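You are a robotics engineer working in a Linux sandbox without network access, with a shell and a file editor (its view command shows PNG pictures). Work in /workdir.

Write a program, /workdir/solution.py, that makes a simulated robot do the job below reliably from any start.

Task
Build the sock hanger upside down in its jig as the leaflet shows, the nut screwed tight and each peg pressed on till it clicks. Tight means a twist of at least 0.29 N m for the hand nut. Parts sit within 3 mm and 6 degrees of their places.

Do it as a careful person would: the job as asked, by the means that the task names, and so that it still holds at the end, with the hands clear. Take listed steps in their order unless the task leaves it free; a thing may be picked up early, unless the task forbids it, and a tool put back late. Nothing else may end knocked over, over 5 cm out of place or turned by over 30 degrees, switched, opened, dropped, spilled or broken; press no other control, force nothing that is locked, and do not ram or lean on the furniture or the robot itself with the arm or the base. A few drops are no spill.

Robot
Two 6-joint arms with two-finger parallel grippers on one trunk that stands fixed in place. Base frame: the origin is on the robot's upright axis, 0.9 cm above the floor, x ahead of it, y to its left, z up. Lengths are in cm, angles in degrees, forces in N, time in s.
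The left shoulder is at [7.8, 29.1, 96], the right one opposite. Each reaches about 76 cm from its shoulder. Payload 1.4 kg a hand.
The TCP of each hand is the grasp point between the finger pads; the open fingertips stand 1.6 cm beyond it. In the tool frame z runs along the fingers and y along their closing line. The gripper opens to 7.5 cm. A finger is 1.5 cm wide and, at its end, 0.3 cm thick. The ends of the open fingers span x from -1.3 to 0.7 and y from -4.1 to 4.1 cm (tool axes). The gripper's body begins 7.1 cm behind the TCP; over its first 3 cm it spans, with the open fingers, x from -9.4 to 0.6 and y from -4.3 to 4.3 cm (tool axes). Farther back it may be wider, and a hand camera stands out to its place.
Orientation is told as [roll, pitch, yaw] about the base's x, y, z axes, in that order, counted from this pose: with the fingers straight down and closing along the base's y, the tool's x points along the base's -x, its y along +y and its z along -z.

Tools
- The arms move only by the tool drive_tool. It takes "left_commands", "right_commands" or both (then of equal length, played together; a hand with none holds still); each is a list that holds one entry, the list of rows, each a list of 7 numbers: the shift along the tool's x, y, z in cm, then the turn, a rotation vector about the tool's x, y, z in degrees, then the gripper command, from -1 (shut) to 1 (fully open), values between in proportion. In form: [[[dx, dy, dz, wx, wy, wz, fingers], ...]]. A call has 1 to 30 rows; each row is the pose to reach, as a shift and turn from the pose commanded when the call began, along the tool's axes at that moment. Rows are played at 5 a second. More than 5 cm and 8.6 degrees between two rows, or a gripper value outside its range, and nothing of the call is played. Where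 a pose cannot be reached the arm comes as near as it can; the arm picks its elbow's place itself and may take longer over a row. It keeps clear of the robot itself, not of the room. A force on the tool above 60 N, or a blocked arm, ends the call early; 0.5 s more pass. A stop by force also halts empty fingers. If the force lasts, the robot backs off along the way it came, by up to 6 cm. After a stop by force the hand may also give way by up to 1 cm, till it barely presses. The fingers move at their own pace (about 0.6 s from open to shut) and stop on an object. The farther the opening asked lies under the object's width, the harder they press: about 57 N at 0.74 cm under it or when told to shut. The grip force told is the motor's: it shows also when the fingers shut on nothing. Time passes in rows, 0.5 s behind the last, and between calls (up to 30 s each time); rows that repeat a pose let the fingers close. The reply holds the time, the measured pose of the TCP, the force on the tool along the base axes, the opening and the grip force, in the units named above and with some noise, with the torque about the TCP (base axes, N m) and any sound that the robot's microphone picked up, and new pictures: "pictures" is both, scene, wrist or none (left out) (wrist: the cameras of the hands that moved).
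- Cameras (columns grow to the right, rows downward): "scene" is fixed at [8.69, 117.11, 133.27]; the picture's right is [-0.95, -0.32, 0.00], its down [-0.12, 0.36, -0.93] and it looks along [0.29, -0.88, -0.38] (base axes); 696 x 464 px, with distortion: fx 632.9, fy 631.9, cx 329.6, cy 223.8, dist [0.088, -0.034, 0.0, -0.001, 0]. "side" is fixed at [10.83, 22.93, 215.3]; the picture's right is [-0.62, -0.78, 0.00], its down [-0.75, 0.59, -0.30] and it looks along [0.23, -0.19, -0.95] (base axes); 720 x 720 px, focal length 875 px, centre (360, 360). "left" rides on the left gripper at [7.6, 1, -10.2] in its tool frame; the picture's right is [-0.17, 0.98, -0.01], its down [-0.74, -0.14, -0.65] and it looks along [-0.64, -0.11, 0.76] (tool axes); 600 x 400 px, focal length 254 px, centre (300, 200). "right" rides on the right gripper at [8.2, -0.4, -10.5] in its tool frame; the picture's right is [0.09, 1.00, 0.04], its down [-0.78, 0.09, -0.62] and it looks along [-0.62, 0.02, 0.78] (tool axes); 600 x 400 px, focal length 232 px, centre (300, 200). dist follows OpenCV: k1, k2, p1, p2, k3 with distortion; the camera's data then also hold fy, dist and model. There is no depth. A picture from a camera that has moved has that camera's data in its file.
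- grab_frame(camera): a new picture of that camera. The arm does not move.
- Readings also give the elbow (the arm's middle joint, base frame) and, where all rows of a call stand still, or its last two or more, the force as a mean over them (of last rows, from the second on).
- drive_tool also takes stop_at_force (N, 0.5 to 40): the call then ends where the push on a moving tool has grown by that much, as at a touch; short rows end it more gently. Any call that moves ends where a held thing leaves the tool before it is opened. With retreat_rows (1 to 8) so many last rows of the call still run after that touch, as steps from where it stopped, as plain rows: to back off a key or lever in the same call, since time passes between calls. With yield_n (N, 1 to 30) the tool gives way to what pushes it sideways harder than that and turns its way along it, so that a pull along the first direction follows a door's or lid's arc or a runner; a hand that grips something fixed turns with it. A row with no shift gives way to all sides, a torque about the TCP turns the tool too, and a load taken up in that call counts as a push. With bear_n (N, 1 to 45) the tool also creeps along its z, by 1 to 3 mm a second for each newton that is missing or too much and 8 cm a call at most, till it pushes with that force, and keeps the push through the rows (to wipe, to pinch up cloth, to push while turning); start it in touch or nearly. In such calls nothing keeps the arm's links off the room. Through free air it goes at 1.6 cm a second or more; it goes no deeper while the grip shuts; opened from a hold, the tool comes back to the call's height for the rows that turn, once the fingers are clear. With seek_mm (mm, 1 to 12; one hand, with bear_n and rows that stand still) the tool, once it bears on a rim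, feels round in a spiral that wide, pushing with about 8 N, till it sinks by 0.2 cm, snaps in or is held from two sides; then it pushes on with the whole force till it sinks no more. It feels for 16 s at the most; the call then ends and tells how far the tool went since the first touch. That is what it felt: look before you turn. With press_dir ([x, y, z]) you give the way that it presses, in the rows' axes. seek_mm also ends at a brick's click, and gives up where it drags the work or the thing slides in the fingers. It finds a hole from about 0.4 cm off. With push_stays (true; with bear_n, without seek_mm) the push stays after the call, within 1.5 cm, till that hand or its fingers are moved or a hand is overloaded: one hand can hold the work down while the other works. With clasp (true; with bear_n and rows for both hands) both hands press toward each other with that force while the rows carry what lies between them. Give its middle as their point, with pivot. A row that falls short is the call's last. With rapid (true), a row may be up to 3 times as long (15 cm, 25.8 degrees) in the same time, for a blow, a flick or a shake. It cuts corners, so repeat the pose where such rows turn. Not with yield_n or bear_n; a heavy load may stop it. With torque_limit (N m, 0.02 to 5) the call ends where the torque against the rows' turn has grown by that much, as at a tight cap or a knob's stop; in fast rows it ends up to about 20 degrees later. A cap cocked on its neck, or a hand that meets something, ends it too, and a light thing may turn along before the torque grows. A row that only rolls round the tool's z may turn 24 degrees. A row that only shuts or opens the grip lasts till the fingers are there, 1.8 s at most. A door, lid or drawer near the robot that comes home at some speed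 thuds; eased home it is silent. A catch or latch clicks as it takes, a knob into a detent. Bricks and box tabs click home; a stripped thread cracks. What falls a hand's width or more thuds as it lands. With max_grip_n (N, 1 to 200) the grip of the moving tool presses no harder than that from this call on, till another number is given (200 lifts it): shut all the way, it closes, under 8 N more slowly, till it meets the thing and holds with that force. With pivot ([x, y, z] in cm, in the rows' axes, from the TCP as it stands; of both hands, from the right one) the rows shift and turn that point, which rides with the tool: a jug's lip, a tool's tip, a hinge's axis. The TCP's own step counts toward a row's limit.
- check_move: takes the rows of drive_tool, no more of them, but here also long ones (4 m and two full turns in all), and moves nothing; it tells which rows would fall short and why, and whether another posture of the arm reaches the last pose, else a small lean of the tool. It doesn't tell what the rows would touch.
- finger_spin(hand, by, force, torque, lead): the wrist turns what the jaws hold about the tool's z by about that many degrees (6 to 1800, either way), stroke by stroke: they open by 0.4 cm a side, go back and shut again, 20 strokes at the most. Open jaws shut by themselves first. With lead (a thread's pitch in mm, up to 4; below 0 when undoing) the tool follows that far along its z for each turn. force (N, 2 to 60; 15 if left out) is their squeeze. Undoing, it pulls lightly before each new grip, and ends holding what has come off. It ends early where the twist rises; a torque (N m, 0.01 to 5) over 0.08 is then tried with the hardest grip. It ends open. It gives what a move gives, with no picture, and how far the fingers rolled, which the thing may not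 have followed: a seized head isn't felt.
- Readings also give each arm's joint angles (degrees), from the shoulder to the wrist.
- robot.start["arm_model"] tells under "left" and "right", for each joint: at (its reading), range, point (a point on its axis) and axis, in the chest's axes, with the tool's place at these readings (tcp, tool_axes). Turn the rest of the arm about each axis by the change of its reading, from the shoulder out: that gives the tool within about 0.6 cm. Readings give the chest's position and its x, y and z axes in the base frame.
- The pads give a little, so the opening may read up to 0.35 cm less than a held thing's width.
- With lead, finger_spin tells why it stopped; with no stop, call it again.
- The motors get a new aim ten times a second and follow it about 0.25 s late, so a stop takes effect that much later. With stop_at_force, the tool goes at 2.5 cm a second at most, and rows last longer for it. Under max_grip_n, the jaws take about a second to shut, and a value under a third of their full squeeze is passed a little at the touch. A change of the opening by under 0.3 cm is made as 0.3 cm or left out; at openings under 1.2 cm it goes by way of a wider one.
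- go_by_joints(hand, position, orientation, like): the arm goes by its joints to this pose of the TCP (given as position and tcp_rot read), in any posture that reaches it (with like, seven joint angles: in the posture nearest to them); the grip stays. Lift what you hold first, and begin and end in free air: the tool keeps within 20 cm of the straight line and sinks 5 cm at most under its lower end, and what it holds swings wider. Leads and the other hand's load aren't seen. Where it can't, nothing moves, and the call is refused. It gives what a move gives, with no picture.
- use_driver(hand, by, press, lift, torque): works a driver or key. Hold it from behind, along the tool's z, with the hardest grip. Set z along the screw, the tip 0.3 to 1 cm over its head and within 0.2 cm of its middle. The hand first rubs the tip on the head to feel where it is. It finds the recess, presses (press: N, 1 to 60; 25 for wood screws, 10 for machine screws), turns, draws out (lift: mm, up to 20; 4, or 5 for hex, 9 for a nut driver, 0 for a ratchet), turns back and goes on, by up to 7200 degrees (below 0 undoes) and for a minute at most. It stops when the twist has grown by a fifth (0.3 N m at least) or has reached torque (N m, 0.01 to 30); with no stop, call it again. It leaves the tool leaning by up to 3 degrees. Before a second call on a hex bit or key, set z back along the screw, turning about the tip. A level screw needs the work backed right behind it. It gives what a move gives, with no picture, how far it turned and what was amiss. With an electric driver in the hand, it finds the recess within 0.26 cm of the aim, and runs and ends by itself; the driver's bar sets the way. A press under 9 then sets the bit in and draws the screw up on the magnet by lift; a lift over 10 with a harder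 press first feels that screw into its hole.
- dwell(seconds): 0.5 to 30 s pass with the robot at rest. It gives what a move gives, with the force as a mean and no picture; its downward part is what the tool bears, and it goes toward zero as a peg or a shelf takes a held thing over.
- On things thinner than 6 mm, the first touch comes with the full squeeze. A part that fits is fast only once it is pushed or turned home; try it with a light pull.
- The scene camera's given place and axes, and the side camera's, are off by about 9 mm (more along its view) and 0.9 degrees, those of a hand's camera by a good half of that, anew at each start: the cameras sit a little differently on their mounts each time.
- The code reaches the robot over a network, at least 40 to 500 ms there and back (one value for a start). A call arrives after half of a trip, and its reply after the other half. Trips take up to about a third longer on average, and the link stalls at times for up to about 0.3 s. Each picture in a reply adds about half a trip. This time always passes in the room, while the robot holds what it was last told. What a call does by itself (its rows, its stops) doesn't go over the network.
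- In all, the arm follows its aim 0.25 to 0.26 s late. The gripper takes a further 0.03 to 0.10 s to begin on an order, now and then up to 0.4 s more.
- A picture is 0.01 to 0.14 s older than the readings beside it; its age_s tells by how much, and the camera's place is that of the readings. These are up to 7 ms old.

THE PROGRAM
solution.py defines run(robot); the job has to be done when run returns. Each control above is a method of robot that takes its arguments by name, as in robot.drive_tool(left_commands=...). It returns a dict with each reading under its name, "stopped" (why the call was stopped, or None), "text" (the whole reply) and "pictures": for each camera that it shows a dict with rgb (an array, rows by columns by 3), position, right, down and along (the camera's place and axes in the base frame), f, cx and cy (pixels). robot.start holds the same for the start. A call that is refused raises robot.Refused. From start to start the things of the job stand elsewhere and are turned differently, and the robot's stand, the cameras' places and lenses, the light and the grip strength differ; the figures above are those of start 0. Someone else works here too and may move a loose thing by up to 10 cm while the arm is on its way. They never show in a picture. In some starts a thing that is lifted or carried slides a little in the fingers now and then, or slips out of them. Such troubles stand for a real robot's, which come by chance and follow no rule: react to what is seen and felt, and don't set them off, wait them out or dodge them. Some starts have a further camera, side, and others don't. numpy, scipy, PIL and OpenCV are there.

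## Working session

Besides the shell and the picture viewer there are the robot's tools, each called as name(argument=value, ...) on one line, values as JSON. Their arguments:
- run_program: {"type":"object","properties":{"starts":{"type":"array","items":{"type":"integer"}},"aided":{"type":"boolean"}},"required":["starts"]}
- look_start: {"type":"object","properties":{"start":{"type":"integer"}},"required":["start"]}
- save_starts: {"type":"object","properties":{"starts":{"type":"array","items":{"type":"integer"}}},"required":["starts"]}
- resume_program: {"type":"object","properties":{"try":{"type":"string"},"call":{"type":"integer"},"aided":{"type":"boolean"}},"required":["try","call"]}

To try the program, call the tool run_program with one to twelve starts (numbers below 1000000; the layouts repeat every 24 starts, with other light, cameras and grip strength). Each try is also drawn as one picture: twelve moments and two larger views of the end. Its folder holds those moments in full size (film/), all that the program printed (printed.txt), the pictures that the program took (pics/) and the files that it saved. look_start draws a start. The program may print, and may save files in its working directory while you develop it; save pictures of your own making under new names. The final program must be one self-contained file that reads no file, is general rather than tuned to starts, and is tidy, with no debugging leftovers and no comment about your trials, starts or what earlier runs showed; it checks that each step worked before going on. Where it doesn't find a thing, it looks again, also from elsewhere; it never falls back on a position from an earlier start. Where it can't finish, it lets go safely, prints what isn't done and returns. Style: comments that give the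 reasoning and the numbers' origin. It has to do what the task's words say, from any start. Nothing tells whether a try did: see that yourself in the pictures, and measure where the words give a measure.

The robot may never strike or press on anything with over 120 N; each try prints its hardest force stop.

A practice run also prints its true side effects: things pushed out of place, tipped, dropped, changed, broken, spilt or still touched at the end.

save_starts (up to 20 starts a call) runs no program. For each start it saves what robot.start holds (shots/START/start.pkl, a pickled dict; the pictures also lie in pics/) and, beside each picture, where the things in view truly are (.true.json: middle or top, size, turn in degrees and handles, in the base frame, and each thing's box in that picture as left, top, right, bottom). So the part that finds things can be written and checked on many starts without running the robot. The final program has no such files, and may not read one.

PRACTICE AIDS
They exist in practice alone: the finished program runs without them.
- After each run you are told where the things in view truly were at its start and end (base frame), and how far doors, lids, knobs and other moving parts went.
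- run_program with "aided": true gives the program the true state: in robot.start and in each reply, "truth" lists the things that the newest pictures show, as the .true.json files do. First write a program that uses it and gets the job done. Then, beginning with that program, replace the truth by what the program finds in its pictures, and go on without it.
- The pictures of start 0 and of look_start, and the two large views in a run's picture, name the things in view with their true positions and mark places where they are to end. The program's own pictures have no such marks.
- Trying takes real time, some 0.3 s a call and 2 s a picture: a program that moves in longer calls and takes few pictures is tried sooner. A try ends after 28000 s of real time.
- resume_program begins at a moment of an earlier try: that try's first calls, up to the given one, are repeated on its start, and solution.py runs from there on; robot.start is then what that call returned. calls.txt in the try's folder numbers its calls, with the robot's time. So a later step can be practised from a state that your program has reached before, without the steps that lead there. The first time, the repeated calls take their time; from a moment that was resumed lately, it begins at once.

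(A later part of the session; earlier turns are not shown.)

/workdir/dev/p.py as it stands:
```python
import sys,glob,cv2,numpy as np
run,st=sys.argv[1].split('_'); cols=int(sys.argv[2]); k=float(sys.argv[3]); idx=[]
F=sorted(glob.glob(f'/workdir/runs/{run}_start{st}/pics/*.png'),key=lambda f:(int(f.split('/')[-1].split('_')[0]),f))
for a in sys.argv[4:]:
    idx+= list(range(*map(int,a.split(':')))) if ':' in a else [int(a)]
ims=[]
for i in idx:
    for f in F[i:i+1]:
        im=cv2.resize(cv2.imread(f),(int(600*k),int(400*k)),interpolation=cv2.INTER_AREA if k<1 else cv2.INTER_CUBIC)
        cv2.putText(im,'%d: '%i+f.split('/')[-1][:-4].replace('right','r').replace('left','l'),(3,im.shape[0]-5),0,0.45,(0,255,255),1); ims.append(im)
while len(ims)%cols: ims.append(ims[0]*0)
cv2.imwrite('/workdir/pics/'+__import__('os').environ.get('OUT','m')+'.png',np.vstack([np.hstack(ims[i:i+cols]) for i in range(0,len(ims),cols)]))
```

```bash
cd /workdir && python dev/p.py 066_100 3 0.8 199 200 201 202 203 204 212 213 214 && cat dev/resume.py; cat dev/build.py; sed -n 1,200p src/35_estimator.py
```

```text
def run(robot):
    import glob, re
    for f in sorted(glob.glob('/workdir/runs/*/dbg.txt'))[::-1]:
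        names = [m.group(1) for m in re.finditer(r'SAVED (\S+) clock (\S+)', open(f).read()) if abs(float(m.group(2)) - robot.start['clock']) < 0.051]
        if names:
            job, *_ = restore(robot, f.replace('dbg.txt', names[-1] + '.pkl'))
            if norm(np.subtract(job.hands[0].reply['left_position'], robot.start['left_position'])) < 1.5 and norm(np.subtract(job.hands[1].reply['right_position'], robot.start['right_position'])) < 1.5: break
    else:
        raise SystemExit('no checkpoint')
    dbg('RESUME', f, names)
    try:
        if not job.seats: job.persist(job.make_ready)
        for m in KIT:
            job.persist(job.fill, m)
            if m == globals().get('UNTIL'): return
        job.persist(job.withdraw)
    finally:
        final_truth(robot)
        flush_pic()
import glob,sys,re
final='final' in sys.argv
extra=[a for a in sys.argv[1:] if a.endswith('.py')]
out=[]
for f in sorted(glob.glob('/workdir/src/*.py'))+extra:
    if final and '_dbg' in f: continue
    for l in open(f):
        if final and l.rstrip().endswith('#DBG'): continue
        out.append(l)
s=''.join(out).rstrip()+'\n'
compile(s,'solution.py','exec')
open('/workdir/solution.py','w').write(s); print(s.count('\n'),'lines')
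# ---------------------------------------------------------------------------
# The estimator: one Kalman filter over the errors of both arms and their
# cameras, the kit's size, and the pose of every thing. Each picture improves
# all of them, so the arms calibrate themselves while they work.
# ---------------------------------------------------------------------------

class ArmModel:
    """Where an arm's tool and camera truly are, given its motors' readings."""

    MOUNT, CAMERA, JOINTS, STRAY = slice(0, 6), slice(6, 12), slice(12, 34), slice(28, 34)
    # Standard deviations, after the robot's description and a calibration of its arms.
    DEVIATIONS = np.array([0.4, 0.4, 0.4, 0.6, 0.6, 0.3,  # the mount's shift and tilt
                           0.5, 0.5, 0.5, 0.45, 0.45, 0.45,  # the camera's shift and turn on its bracket
                           0.7, 0.7, 0.7, 2.8, 2.8, 2.8,  # the joints' zeros
                           0.3, 0.3, 0.4, 0.3,  # the sag of shoulder, elbow and two wrist joints
                           0.07, 0.04, 0.04, 0.07, 0.07, 0.07,  # the gears' play, apart from its usual size
                           0.11, 0.07, 0.07, 0.14, 0.15, 0.13])  # what strays anew with each move
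    USUAL_PLAY = np.array([0.15, 0.03, 0.03, 0.06, 0.12, 0.08])

    def __init__(self, side, camera_on_tool, slot):
        self.side, self.bracket, self.slot = side, camera_on_tool, slot
        self.errors = np.concatenate([np.zeros(22), self.USUAL_PLAY, np.zeros(6)])
        self.joints = np.zeros(6)
        self.lag = np.zeros(6)  # at which end of its play each gear stands, -1 to 1
        self.refresh()

    @staticmethod
    def terms(joints, lag, stray=np.ones(6)):
        """How the joints' errors add to their angles. Links sag by how far they stand out from the upright."""
        _, shoulder, elbow, pitch, swivel, _ = joints * RAD
        hand = shoulder + elbow + pitch
        sag = np.diag([0, math.sin(shoulder), math.cos(shoulder + elbow), math.tanh(2.5 * math.cos(hand)),
                       math.tanh(3 * math.sin(hand) * math.sin(swivel)), 0])
        return np.hstack([np.eye(6), sag[:, 1:5], -np.diag(lag), np.diag(stray)])

    def refresh(self):
        shift, spin = self.errors[self.MOUNT].reshape(2, 3)
        self.mount = nudged(pose(MOUNT[self.side]), shift, spin) @ pose(-MOUNT[self.side])
        self.links = self.joints + self.terms(self.joints, self.lag) @ self.errors[self.JOINTS]
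        self.pose = self.mount @ chain(self.side, self.links)[0]
        self.camera_on_tool = nudged(self.bracket, *self.errors[self.CAMERA].reshape(2, 3))
        self.camera = self.pose @ self.camera_on_tool

    def links_for(self, tools):
        """The true joint angles that put the tool at a pose."""
        return solve_joints(self.side, inverse(self.mount) @ tools)

    def joints_for(self, links):
        """The motor angles that take the joints from where they are to these true angles."""
        step = links - self.links
        lag = np.where(np.abs(step) > 0.05, np.sign(step), self.lag)
        return links - self.terms(links, lag, np.exp(-np.abs(step) / 3)) @ self.errors[self.JOINTS]


def doubt(shift, spin, axes=np.eye(3)):
    """The covariance of a pose, from standard deviations along and about some axes."""
    root = np.kron(np.eye(2), axes) * np.concatenate([shift * np.ones(3), spin * np.ones(3)])
    return root @ root.T


def carried(point, pivot):
    """Shift and turn at point that follow from a shift and a turn at pivot."""
    out = np.eye(6)
    out[:3, 3:] = -cross_matrix(point - pivot) * RAD
    return out


class Estimator:
    def __init__(self):
        self.scale = 1.0
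        self.covariance = np.array([[0.04**2]])  # sizes differ "by some percent"
        self.arms, self.things, self.spare_slots = [], [], []

    def grow(self, deviations):
        first = len(self.covariance)
        self.covariance = np.pad(self.covariance, (0, len(deviations)))
        slot = np.arange(first, first + len(deviations))
        self.covariance[slot, slot] = np.square(deviations)
        return slot

    def add_arm(self, side, camera_on_tool):
        self.arms.append(ArmModel(side, camera_on_tool, self.grow(ArmModel.DEVIATIONS)))
        return self.arms[-1]

    def arm_moved(self, arm, joints):
        """New readings: the stray errors are forgotten by how far the joints went or turned back."""
        step = joints - arm.joints
        lag = np.clip(arm.lag + step / 0.17, -1, 1)
        kept = np.exp(-np.abs(step) / 3 - np.abs(lag - arm.lag) / 4 - np.abs(step).max() / 20)
        slot = arm.slot[arm.STRAY]
        self.covariance[slot, :] *= kept[:, None]
        self.covariance[:, slot] *= kept
        self.covariance[slot, slot] += (1 - kept**2) * arm.DEVIATIONS[arm.STRAY]**2
        arm.errors[arm.STRAY] *= kept
        # No model is exact, so a little of all else is forgotten too.
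        self.covariance[arm.slot, arm.slot] += (1 - kept.min()) * (0.01 * arm.DEVIATIONS)**2
        self.covariance[0, 0] += (1 - kept.min()) * 0.0003**2
        arm.joints, arm.lag = joints, lag
        arm.refresh()

    def put(self, thing, covariance, on=None):
        """Enter a thing anew, with this doubt of its pose on top of the doubt of what it rests on."""
        if thing not in self.things:
            thing.slot = self.spare_slots.pop() if self.spare_slots else self.grow(np.zeros(6))
            self.things.append(thing)
        self.covariance[thing.slot, :] = self.covariance[:, thing.slot] = 0
        if on is not None:
            link = np.zeros((6, len(self.covariance)))
            link[:, on.slot] = carried(thing.position, on.position)
            link[:3, 0] = (thing.position - on.position) / self.scale * (1 if thing.mounted else Z)
            shared = link @ self.covariance
            self.covariance[thing.slot, :], self.covariance[:, thing.slot] = shared, shared.T
            self.covariance[np.ix_(thing.slot, thing.slot)] = shared @ link.T
        self.loosen(thing, covariance)

    def loosen(self, thing, covariance):
        self.covariance[np.ix_(thing.slot, thing.slot)] += covariance

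    def loosen_together(self, things, pivot, covariance):
        slots = np.concatenate([thing.slot for thing in things])
        link = np.vstack([carried(thing.position, pivot) for thing in things])
        self.covariance[np.ix_(slots, slots)] += link @ covariance @ link.T

    def forget(self, thing):
        self.things.remove(thing)
        self.spare_slots.append(thing.slot)
        thing.slot = None

    def link(self, arm, thing):
        """How the errors of the state show as a thing's shift, turn and size before an arm's camera."""
        out = np.zeros((7, len(self.covariance)))
        at, tool = thing.position, np.kron(np.eye(2), arm.pose[:3, :3])
        out[6, 0] = thing.scales
        out[:6, arm.slot[arm.CAMERA]] = -carried(at, arm.camera[:3, 3]) @ tool
        if thing.slot is not None:
            out[:6, thing.slot] = np.eye(6) if thing.holder is None else np.kron(np.eye(2), thing.holder.pose[:3, :3])
        for model, sign in ((arm, -1), (thing.holder, 1)):
            if model is not None:
                by_joint = jacobian(model.side, model.joints, at) @ model.terms(model.joints, model.lag)
                out[:6, model.slot[model.MOUNT]] += sign * carried(at, MOUNT[model.side])
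                out[:6, model.slot[model.JOINTS]] += sign * by_joint
        return out

    def fit(self, arm, picture, thing, others, slack=np.zeros((6, 6)), guess=()):
        """Fit a thing without believing the result yet; slack widens the search, guess shifts its start."""
        picture.pose = arm.camera
        link = self.link(arm, thing)
        prior = link @ self.covariance @ link.T + np.pad(slack, (0, 1))
        eye, sizes = picture.pose[:3, 3], {True: self.scale, False: 1.0}
        middle = apply(thing.pose, thing.shape.middle * sizes[thing.scales]) - eye
        near = []
        for other in others:
            offset = apply(other.pose, other.shape.middle * sizes[other.scales]) - eye
            foot = middle * np.clip(offset @ middle / (middle @ middle), 0, 1)
            if other is not thing and norm(offset - foot) < 1.1 * (other.shape.radius + thing.shape.radius) + 1:
                near.append(other)
        return Fit(picture, thing, self.scale, prior, near, thing.tints.get(arm.side), guess)

    def believe(self, arm, fit, scatter):
        """The Kalman update with a fit's evidence, in information form; scatter weakens the evidence."""
        thing, link = fit.thing, self.link(arm, fit.thing)
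        shared = self.covariance @ link.T
        gain = shared @ np.linalg.inv(scatter * np.eye(7) + fit.information @ link @ shared)
        change = gain @ fit.pull
        self.covariance -= gain @ fit.information @ shared.T
        self.covariance = (self.covariance + self.covariance.T) / 2
        self.scale += change[0]
        for model in self.arms:
            model.errors += change[model.slot]
            model.refresh()
        for other in self.things:
            other.frame = nudged(other.frame, change[other.slot[:3]], change[other.slot[3:]])
        fit.picture.pose = arm.camera
        if thing.material in COLOURS and len(fit.inside) > 10:
            hue, saturation, _ = hsv(fit.picture.sample(fit.inside[None]))
            usual = COLOURS[thing.material][0]
            seen = np.array([usual + np.median(angle_gap(hue, usual)), np.median(saturation)])
            thing.tints[arm.side] = 0.7 * thing.tints.get(arm.side, seen) + 0.3 * seen
```

View /workdir/pics/m.png

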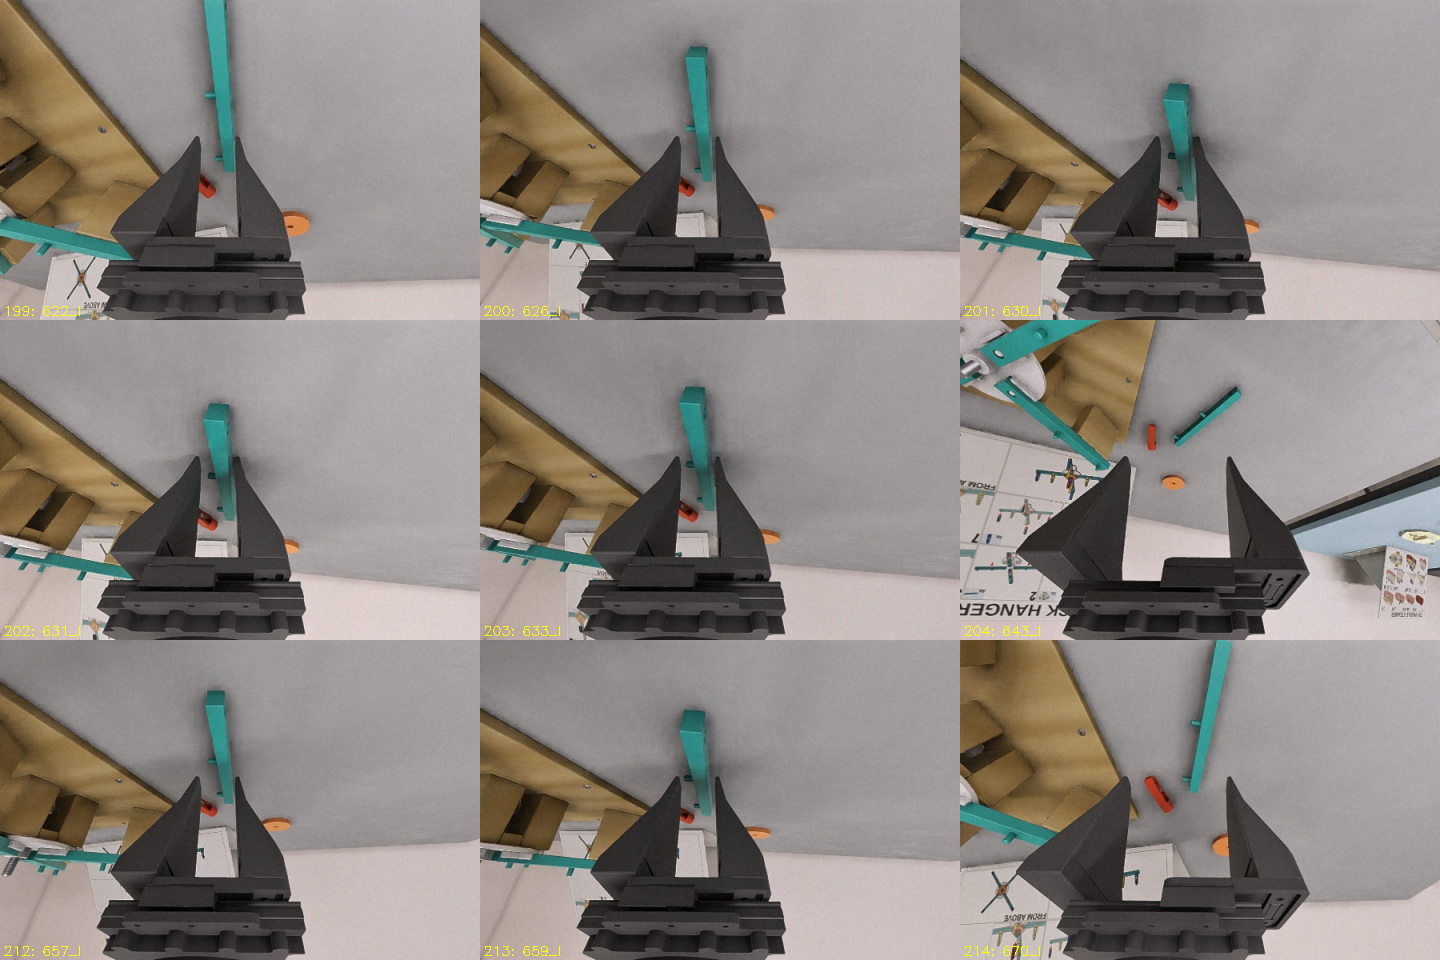

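```bash
cd /workdir && python dev/p.py 066_100 6 0.42 143:179:1
```

```text
(no output)
```

View /workdir/pics/m.png

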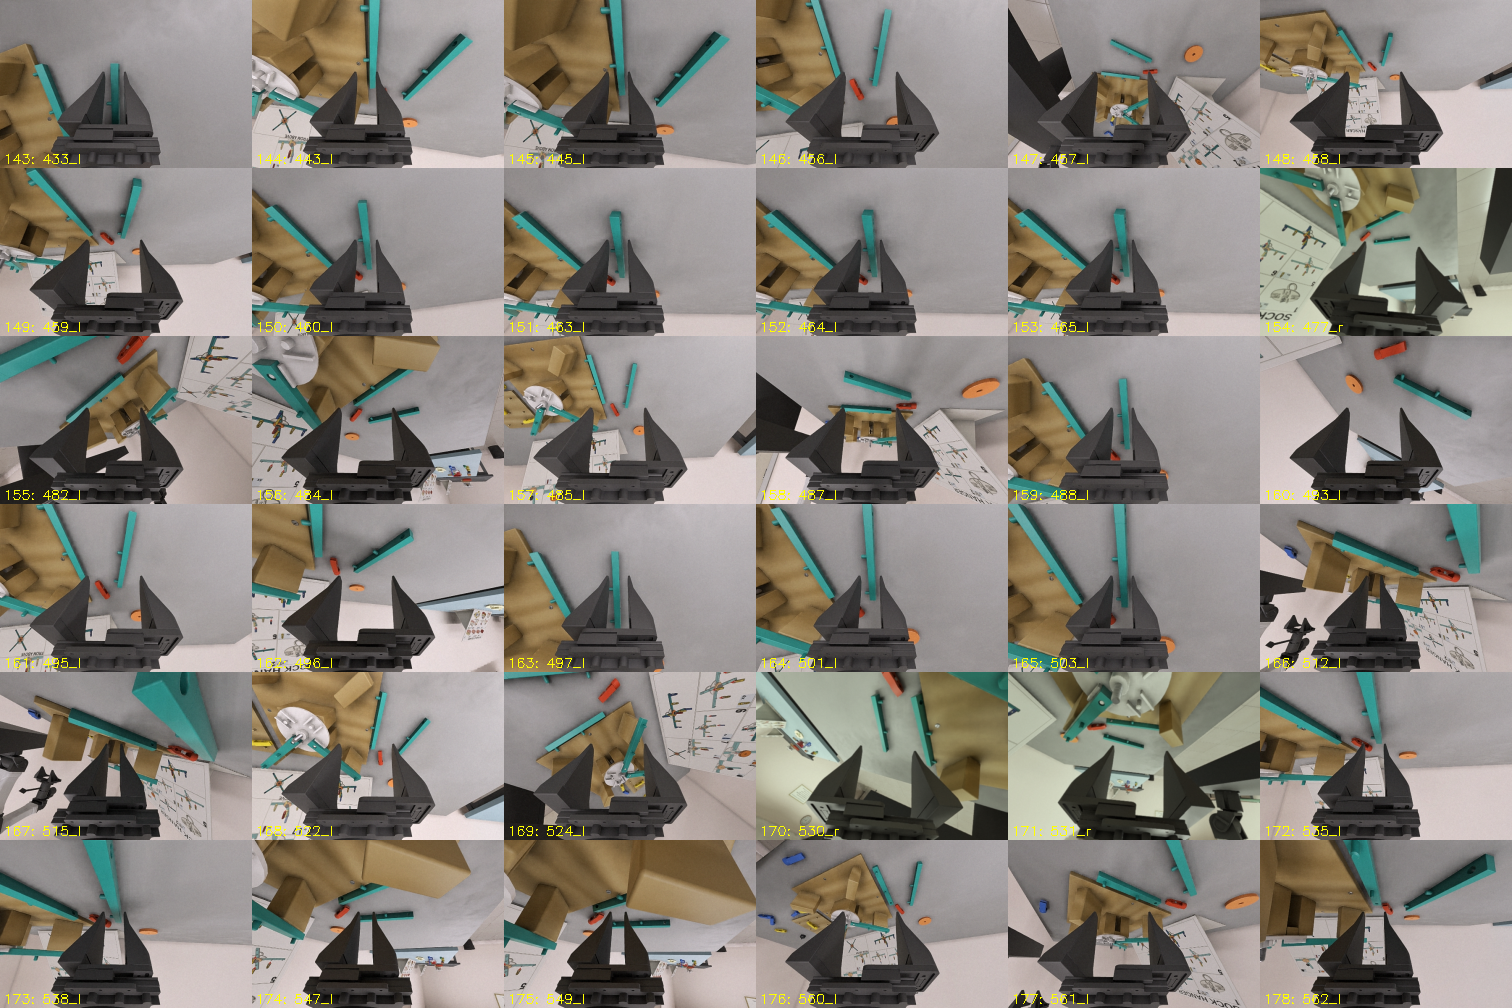

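```bash
cd /workdir && cat src/65_handling.py
```

```text
# ---------------------------------------------------------------------------
# Handling: picking a part up, laying it down, and getting it onto its pin
# ---------------------------------------------------------------------------

# How far the pin, screw or stud that a part goes onto stands above the part's seat.
PIN_TOPS = {"arm": PIN_HEIGHT, "disc": SCREW_HEIGHT - ARM_HEIGHT, "nut": SCREW_HEIGHT - ARM_HEIGHT - DISC_HEIGHT,
            "peg": STUD_HEIGHT}


class Handler(Finder):
    hanger_seen = True

    @property
    def hanger(self):
        return [thing for thing in self.things if thing.mounted]

    def hole(self, part):
        """The mouth of a part's hole, in its own frame."""
        return X * ARM_HOLE * self.scale * (part.kind == "arm")

    def pick(self, leg):
        hand, part, grasp = leg.hand, leg.part, leg.grasp
        dbg("PICK", part.kind, part.material, hand.side, grasp.label, leg.skew, part.position, "cost %.1f" % leg.cost, "seat" if leg.seat else "relay")  #DBG

        approach, span, _ = grasp.askew(part.kind, *leg.skew)

        def tool(rise):
            return nudged(bearing(part) @ approach, Z * rise)

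        def expect(planned):
            moved = inverse(planned) @ tool(0)
            if part not in self.things or norm(moved[:3, 3]) > 1.2 or norm(turn_of(moved[:3, :3])) > 15:
                raise Setback(f"the {part.kind} is not where it was")

        planned = tool(0)
        self.travel(hand, hand.model.links_for(tool(3.5)), span * self.scale + SPARE, picture=True)
        picture = hand.picture()
        self.track(hand, picture, hand.fingers, 30)
        self.scan(hand, picture)
        for _ in range(3):
            expect(planned)
            hand.settle(tool(1.5), within=0.35)
            self.estimator.loosen(part, doubt((0.1, 0.1, 0.02), 1))
            self.look(hand, [part])
            if norm((hand.model.pose - tool(0))[:2, 3]) < 0.35:
                break
            if part.kind == "arm":  # its sides fit anywhere along its length, and then either way round
                self.review(hand, hand.picture(), part)
        else:
            raise Setback(f"the hand does not get over the {part.kind}")
        try:
            if leg.skew[1] or hand.model.links[2] < -42 and part.kind != "arm":
                self.scoop(hand, part, grasp, tool(0))
            else:
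                hand.move(tool(0))
                hand.settle(tool(0), within=0.12)
                self.shut(hand, part, grasp, tool(0))
        except Setback:
            self.lose(part)  # it wasn't there, or it has been pushed: it has to be found anew
            raise
        self.take(hand, part, grasp)
        hand.move(nudged(hand.model.pose, Z * 3.5), picture=True)
        self.check_hold(hand)
        dbg("  lifted gap", hand.gap, truth_of(part, self.scale))  #DBG

    def scoop(self, hand, part, grasp, tool):
        """Shut the fingers with their tips bearing lightly on the floor: for a leaning grip, or a stretched, unsteady arm."""
        hand.follow([hand.model.links_for(tool), hand.model.links_for(nudged(tool, -Z * 0.6)) + hand.push_offset(tool[:3, 3], -Z * 2)])
        dbg("    scoop err", hand.model.pose[:3, 3] - tool[:3, 3])  #DBG
        for opening in np.arange(hand.gap - 1, grasp.width, -1.2):
            hand.grip(opening)
        dbg("    scoop err", hand.model.pose[:3, 3] - tool[:3, 3])  #DBG
        self.shut(hand, part, grasp, hand.model.pose)

    def shut(self, hand, part, grasp, tool):
        """Shut the fingers on a part, if they have got to their pose, and check that it is between them."""
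        dbg("    at grasp err", hand.model.pose[:3, 3] - tool[:3, 3], truth_of(part, self.scale))  #DBG
        if norm((hand.model.pose - tool)[:3, 3]) > 0.55:
            raise Setback(f"the fingers do not get around the {part.kind}")
        hand.grip(0)
        narrower = 0.3 if part.kind == "arm" else 0.75  # an arm that has fallen on its side is 4 mm narrower
        if not max(0.2, grasp.width * self.scale - narrower) < hand.gap < grasp.widest * self.scale:
            self.planner.mistrust[grasp.spot] += 3 * (hand.gap >= grasp.widest * self.scale)
            dbg("  gap", hand.gap)  #DBG
            hand.grip(max(hand.gap, grasp.width * self.scale) + SPARE)
            raise Setback(f"the fingers have missed the {part.kind}")

    def take(self, hand, part, grasp):
        """From now on the part rides with the hand, squared up and centred between its fingers."""
        pinch, hand.source = grasp.pinch[:3, 3], bearing(part)
        frame = inverse(hand.model.pose) @ part.pose @ pose(pinch)
        frame = nudged(frame, -Y * frame[1, 3], swing(frame[:3, :3] @ (frame[1, :3] * grasp.square), Y))
        part.frame, part.holder, part.mounted, hand.held = frame @ pose(-pinch), hand.model, False, part
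        self.estimator.put(part, doubt((0.15, 0.07, 0.15), (2, 4, 2)))

    def check_hold(self, hand):
        """Find the held part in the fingers anew: it may have slid, or slipped out."""
        part, picture = hand.held, hand.picture()
        if hand.gap < 0.2:
            raise Setback(f"the {part.kind} is not in the fingers")
        if "peg" in part.kind and hand.gap < 3:  # the pads have rolled it till its sides or its jaws' backs lie flat on them
            along = part.frame[:3, 2]
            side = unit(np.cross(Y, along))
            frames = [pose(part.frame[:3, 3], np.array([x, np.cross(along, x), along]).T) for x in (side, np.cross(along, side))]
            merits = []
            for part.frame in frames:
                merits.append(self.fit(hand, picture, part).merit)
            part.frame = frames[np.argmax(merits)]
        slides = [((slide, 0.02, slide), (0.5, 2 + 10 * slide, 0.5)) for slide in (0.05, 0.3, 0.8)]
        fits = [self.fit(hand, picture, part, doubt(*slide, hand.model.pose[:3, :3])) for slide in slides]
        merits = [fit.merit + fit.cross_merit - 0.03 * fit.surprise**2 * (part.kind == "peg") for fit in fits]
        best = np.argmax(np.subtract(merits, (0, 0.1, 0.3)))  # long slides are rare
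        self.estimator.loosen(part, doubt(*slides[best]))
        # Glare may take half of its edges, shade its ends, and the hub may hide nearly all of it.
        if not self.track(hand, picture, part, support=0.35 + 0.1 * (best + (part.kind != "arm"))) and fits[0].outline > 70:
            raise Setback(f"the {part.kind} sits oddly in the fingers")

    def let_go(self, hand, seat=None):
        """Take the push off, open the fingers and rise clear; the part stays where it is, or settles on its seat."""
        part = hand.held
        hand.relax()
        part.frame, part.holder, hand.held = part.pose, None, None
        self.estimator.put(part, doubt(0.2, 3))
        if seat:
            goal = seat.pose(self.scale)
            axes = goal[:3, :3] if part.kind == "arm" else turn(swing(part.pose[:3, 2], Z)) @ part.pose[:3, :3]
            rise = 0 if seat.fast else {"nut": 0.85, "peg": 0.6}[part.kind]  # till it is screwed on, or has clicked
            part.frame, part.mounted, seat.part = pose(goal[:3, 3] + Z * rise, axes), True, part
            slack = doubt((0.05, 0.05, 0.05 if seat.fast else 0.3), (0.5, 0.5, 5 if part.kind == "peg" else 1))
            self.estimator.put(part, slack, seat.base)
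        hand.grip(hand.gap + SPARE)
        hand.move(nudged(hand.model.pose, Z * 3.5), picture=True)

    def lay_down(self, hand, tool):
        """Put the held part down with the tool at this pose, after a look that the spot is still free."""
        part = hand.held
        self.travel(hand, hand.model.links_for(nudged(tool, Z * 3.5)), picture=True)
        self.scan(hand, hand.picture())
        if self.heights(apply(tool @ part.frame, CLOUDS[part.kind] * self.scale), PARTS).any():
            raise Setback("something lies on the spot")
        tool = self.grounded(hand, tool)
        for depth in (0.5, 1.3):  # feel for the table: the soft arm presses with some newtons
            hand.move(nudged(tool, -Z * depth), pace=0.2, free=False)
            dbg("  felt", (hand.model.pose - tool)[:3, 3], hand.reply[hand.side + "_force"])  #DBG
            if (hand.model.pose - tool)[2, 3] > -0.25:
                break
        if abs((hand.model.pose - tool)[2, 3]) > 1:
            self.planner.shunned.append(self.middle(part))
            raise Setback(f"the {part.kind} does not come to rest on the table")
        self.let_go(hand)
        middle = self.middle(part)
        part.frame, slack = self.resting(part.kind, middle, heading(part.pose[:3, 2 if part.kind == "peg" else 0]), part)
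        self.estimator.put(part, slack, self.jig)
        part.trust = 0.5
        if part not in self.scan(hand, hand.picture()):  # it may cling to a pad; opening wide shakes it off
            dbg("  UNSEEN after laying", truth_of(part, self.scale))  #DBG
            clear = (gap for gap in (hand.OPEN, 6, 4.5) if self.cost_at(hand, hand.model.links, gap, self.obstacles(hand)) < CLASH)
            hand.grip(max(next(clear, 0), hand.gap), picture=True)
            self.scan(hand, hand.picture())
        dbg("  laid", part in self.things, truth_of(part, self.scale))  #DBG

    def stroke(self, part, stroke):
        """Slide a part along, with the tip bearing lightly on the floor, and find it anew; gives it, or None."""
        (_, hand, tool, shift, _), before, count = stroke, self.middle(part), len(self.loose(part.material))
        way = hand, heading(shift) // 45
        self.planner.mistrust[way] += 1  # it stays only if the stroke fails
        self.travel(hand, hand.model.links_for(nudged(tool, Z * 3.5)), 0, picture=True)
        if hand.held:
            frame = hand.held.frame
            self.check_hold(hand)
            if norm(hand.held.frame[:3, 0] - frame[:3, 0]) > 0.05:  # the stick has slid: the stroke has to be planned anew
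                self.planner.mistrust[way] -= 1
                return part
        self.scan(hand, hand.picture())
        if part not in self.things or norm(self.middle(part) - before) > 1.2:
            raise Setback(f"the {part.kind} is not where it was")
        tool = nudged(tool, self.middle(part) - before)
        hand.settle(nudged(tool, Z * 1.8), within=0.25)
        press = hand.push_offset(before, -Z * 2)
        path = [hand.model.links_for(nudged(tool, shift * share)) for share in np.linspace(0, 1, int(2 * norm(shift)))]
        hand.follow(path[:1] + [links + press for links in path], free=False)
        hand.move(nudged(tool, shift - unit(shift) * 0.4 + Z * 3.5), picture=True)
        dbg("  RAKED", shift, truth_of(part, self.scale), "yaw before %.0f" % heading(part.pose[:3, 2 * (part.kind == "peg")]), hand.model.links.round())  #DBG
        part.frame = nudged(part.frame, shift / 2)
        self.lose(part)
        others = self.loose(part.material)
        self.scan(hand, hand.picture())
        self.gather(part.material, count)
        part = next((new for new in self.loose(part.material) if new not in others), None)
        self.planner.mistrust[way] -= bool(part and norm(self.middle(part) - before) > 1)
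        return part

    def over_seat(self, leg, rise):
        """The tool's pose that holds the part upright, this high over its seat."""
        goal = leg.seat.pose(self.scale)
        if leg.part.kind != "arm":  # a round part goes on at the heading that was planned for the tool
            axes = (leg.end @ leg.part.frame)[:3, :3]
            goal = pose(goal[:3, 3], turn(swing(axes[:, 2], goal[:3, 2])) @ axes)
        return nudged(goal, Z * rise) @ inverse(leg.part.frame)

    def miss(self, part, seat):
        return apply(part.pose, self.hole(part)) - apply(seat.pose(self.scale), self.hole(part))

    def rattle(self, amount):
        """The hanger sits loosely in its jig, so it may have shifted as a whole."""
        self.estimator.loosen_together(self.hanger, self.hub.position, amount**2 * doubt((0.02, 0.02, 0.01), (0.05, 0.05, 0.3)))

    def catch_up(self, hand, arm):
        """If an arm doesn't show where it was, see whether the hanger has turned: the jig leaves it 5 degrees either way."""
        picture, link = hand.picture(), carried(arm.position, self.hub.position)
        if self.fit(hand, picture, arm).support < 0.6:
            play = doubt(0.05, (0.1, 0.1, 3))
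            fits = [self.fit(hand, picture, arm, link @ play @ link.T, link[:, 5] * yaw) for yaw in range(-8, 9, 2)]
            best = max(fits, key=lambda fit: fit.merit)
            dbg("  CATCH UP", "%.2f %.0f" % (best.support, best.outline), best.change)  #DBG
            if best.support > 0.8 and best.outline > 100:
                self.estimator.loosen_together(self.hanger, self.hub.position, play)
                self.estimator.believe(hand.model, best, 3)

    def sight(self, leg):
        """How far the held part's hole is from its seat, by one picture of both."""
        hand, part, base = leg.hand, leg.part, leg.seat.base
        self.estimator.loosen(part, doubt((0.03, 0.02, 0.03), (0.3, 0.7, 0.3)))
        self.estimator.loosen(base, doubt((0.01, 0.01, 0.005), (0.03, 0.03, 0.1)))
        self.rattle(1)
        picture = hand.picture()
        if not self.track(hand, picture, part, 1):
            self.check_hold(hand)
        self.hanger_seen = any([self.track(hand, picture, thing, 1 if thing is base else 5, 0.45 if thing is self.hub else 0.6)
                                for thing in self.hanger])
        return self.miss(part, leg.seat)

    def landings(self, leg, catch):
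        """Set the held part down on its pin, again and again; the hole finds the pin from as far off as catch.

        After each landing near the pin, this gives the part's height over its seat, and the height of the pin's top.
        Resting there, the part's height is known, so one picture tells the miss in both level directions. Each
        landing that fails rules out a spot, so the aim moves on.
        """
        hand, part = leg.hand, leg.part
        top = PIN_TOPS[part.kind] * self.scale
        self.travel(hand, hand.model.links_for(self.over_seat(leg, top + 2.2)), picture=True)
        self.check_hold(hand)
        self.look(hand, [self.jig])
        self.rattle(2)
        if leg.seat.base.kind == "arm":
            self.catch_up(hand, leg.seat.base)
        self.sight(leg)
        spots = level_grid((0, 0), 0.6, 0.025).reshape(-1, 3)[:, :2]
        untried, aim, slide, levels, bias = np.ones(len(spots)), np.zeros(2), np.zeros(2), [], np.zeros(3)
        for _ in range(6):
            for _ in range(3):
                hand.move(nudged(self.over_seat(leg, top + 0.6), bias), picture=True)
                miss = self.sight(leg)
                dbg("  hover", miss, truth_of(part, self.scale))  #DBG
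                if norm((miss - bias)[:2]) < 0.4 and top - 0.3 < miss[2] < top + 1.2:
                    break
            if miss[2] < top - 0.3:  # it doesn't come up, so the pin holds it, wherever the pictures have put that
                self.rattle(10)
                return
            for _ in range(6):
                hole = apply(part.frame, self.hole(part))
                target = apply(leg.seat.pose(self.scale), self.hole(part)) + bias + (*(aim - slide), top)
                hand.line_up(hole, target, catch / 2)
                hand.land(hole, target)
                miss = self.push(leg, 2, 2)
                dbg("  land", miss, "want", bias + (*aim, top), truth_of(part, self.scale))  #DBG
                if norm(miss[:2]) < 0.5:
                    yield miss[2], top + bias[2]
                if norm(miss[:2]) > 0.7 or not -0.4 < miss[2] - top < 0.8:
                    break
                ray = unit(target - hand.model.camera[:3, 3])
                spread = 0.2**2 * np.outer(ray, ray) + np.diag([0.05, 0.05, 0.08])**2  # a picture tells little of range
                gain = spread[2] / spread[2, 2]
                levels.append(miss[2] - top)
                landed = (miss - gain * levels[-1])[:2]
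                slide = np.clip(slide + 0.4 * (landed - aim), -0.2, 0.2)
                bias, spread = gain * max(np.median(levels[-4:]), -0.05), (spread - np.outer(gain, spread[2]))[:2, :2]
                for spot, share in ((landed, 0.8), (aim, 0.25)):
                    untried *= 1 - share * ramp(norm(spots - spot), 1.4 * catch, 0.6 * catch)
                chance = untried * np.exp(-np.sqrt((spots @ np.linalg.inv(spread) * spots).sum(1)))
                aim = spots[ndimage.gaussian_filter(chance.reshape(49, 49), 26 * catch).argmax()]
                if angle_between(part.pose[:3, 2], Z) > 3.5 or norm((self.miss(part, leg.seat) - miss)[:2]) > 0.6:
                    break
            short = top + 1 - self.miss(part, leg.seat)[2]
            if short > 0:
                hand.move(nudged(hand.model.pose, Z * short))
        raise Setback(f"the {part.kind} did not find its pin")

    def push(self, leg, force, shaking, depth=0.4, rub=0):
        """Push the held part down lightly; gives its miss after that."""
        leg.hand.sink(apply(leg.part.frame, self.hole(leg.part)), force, depth, shaking, rub)
        return self.sight(leg)

    def thread(self, leg):
        """Get the held part's hole over its pin, which leaves about a millimetre of room: it is on once it has sunk by 2 mm."""
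        for level, top in self.landings(leg, 0.065):
            miss = self.push(leg, 3, 2.5) if 0.06 < top - level < 0.3 else self.miss(leg.part, leg.seat)
            if miss[2] != level: dbg("  sink", miss, truth_of(leg.part, self.scale))  #DBG
            if max(top, level) - miss[2] > 0.22 and norm(miss[:2]) < 0.5 and (self.hooked if leg.part.kind == "nut" else self.lower)(leg):
                return

    def hooked(self, leg):
        """Whether the screw holds the nut when that is drawn aside with about 2 N, still pushed down; off its top, it slides."""
        hand, before = leg.hand, self.miss(leg.part, leg.seat)
        aim, step = hand.aim, 1.5 / norm((leg.part.position - MOUNT[hand.side])[:2]) / RAD
        hand.play([np.array([hand.model.joints[0] + hand.lead[1, 0] + step, *aim[1:]])], picture=True)
        slide = self.sight(leg) - before
        dbg("  hooked", before, slide, truth_of(leg.part, self.scale), "BASE", truth_of(leg.seat.base, self.scale))  #DBG
        hand.play([aim])
        return norm(slide[:2]) < 0.25  # the hub has less play than that in its jig

    def lower(self, leg):
        """Slide an arm or the disc down its pin; tells whether the pin holds it.

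        An arm that rests on the hub's ribs is rubbed across till it drops between them.
        """
        miss = self.miss(leg.part, leg.seat)
        for rub in (2.5, 3.5, 4.5, 5, 6):
            if miss[2] < 0.35 or norm(miss[:2]) > 0.6:
                break
            miss = self.push(leg, 1.5, 2, min(miss[2], 0.8), rub * (leg.part.kind == "arm"))
            dbg("  lower", self.miss(leg.part, leg.seat), truth_of(leg.part, self.scale))  #DBG
        if miss[2] > 0.9 and norm(miss[:2]) < 0.6:
            raise Setback(f"the {leg.part.kind} does not go down")
        return norm(miss[:2]) < 0.6
```

```bash
cd /workdir && python dev/p.py 066_100 7 0.36 24:143:2
```

```text
(no output)
```

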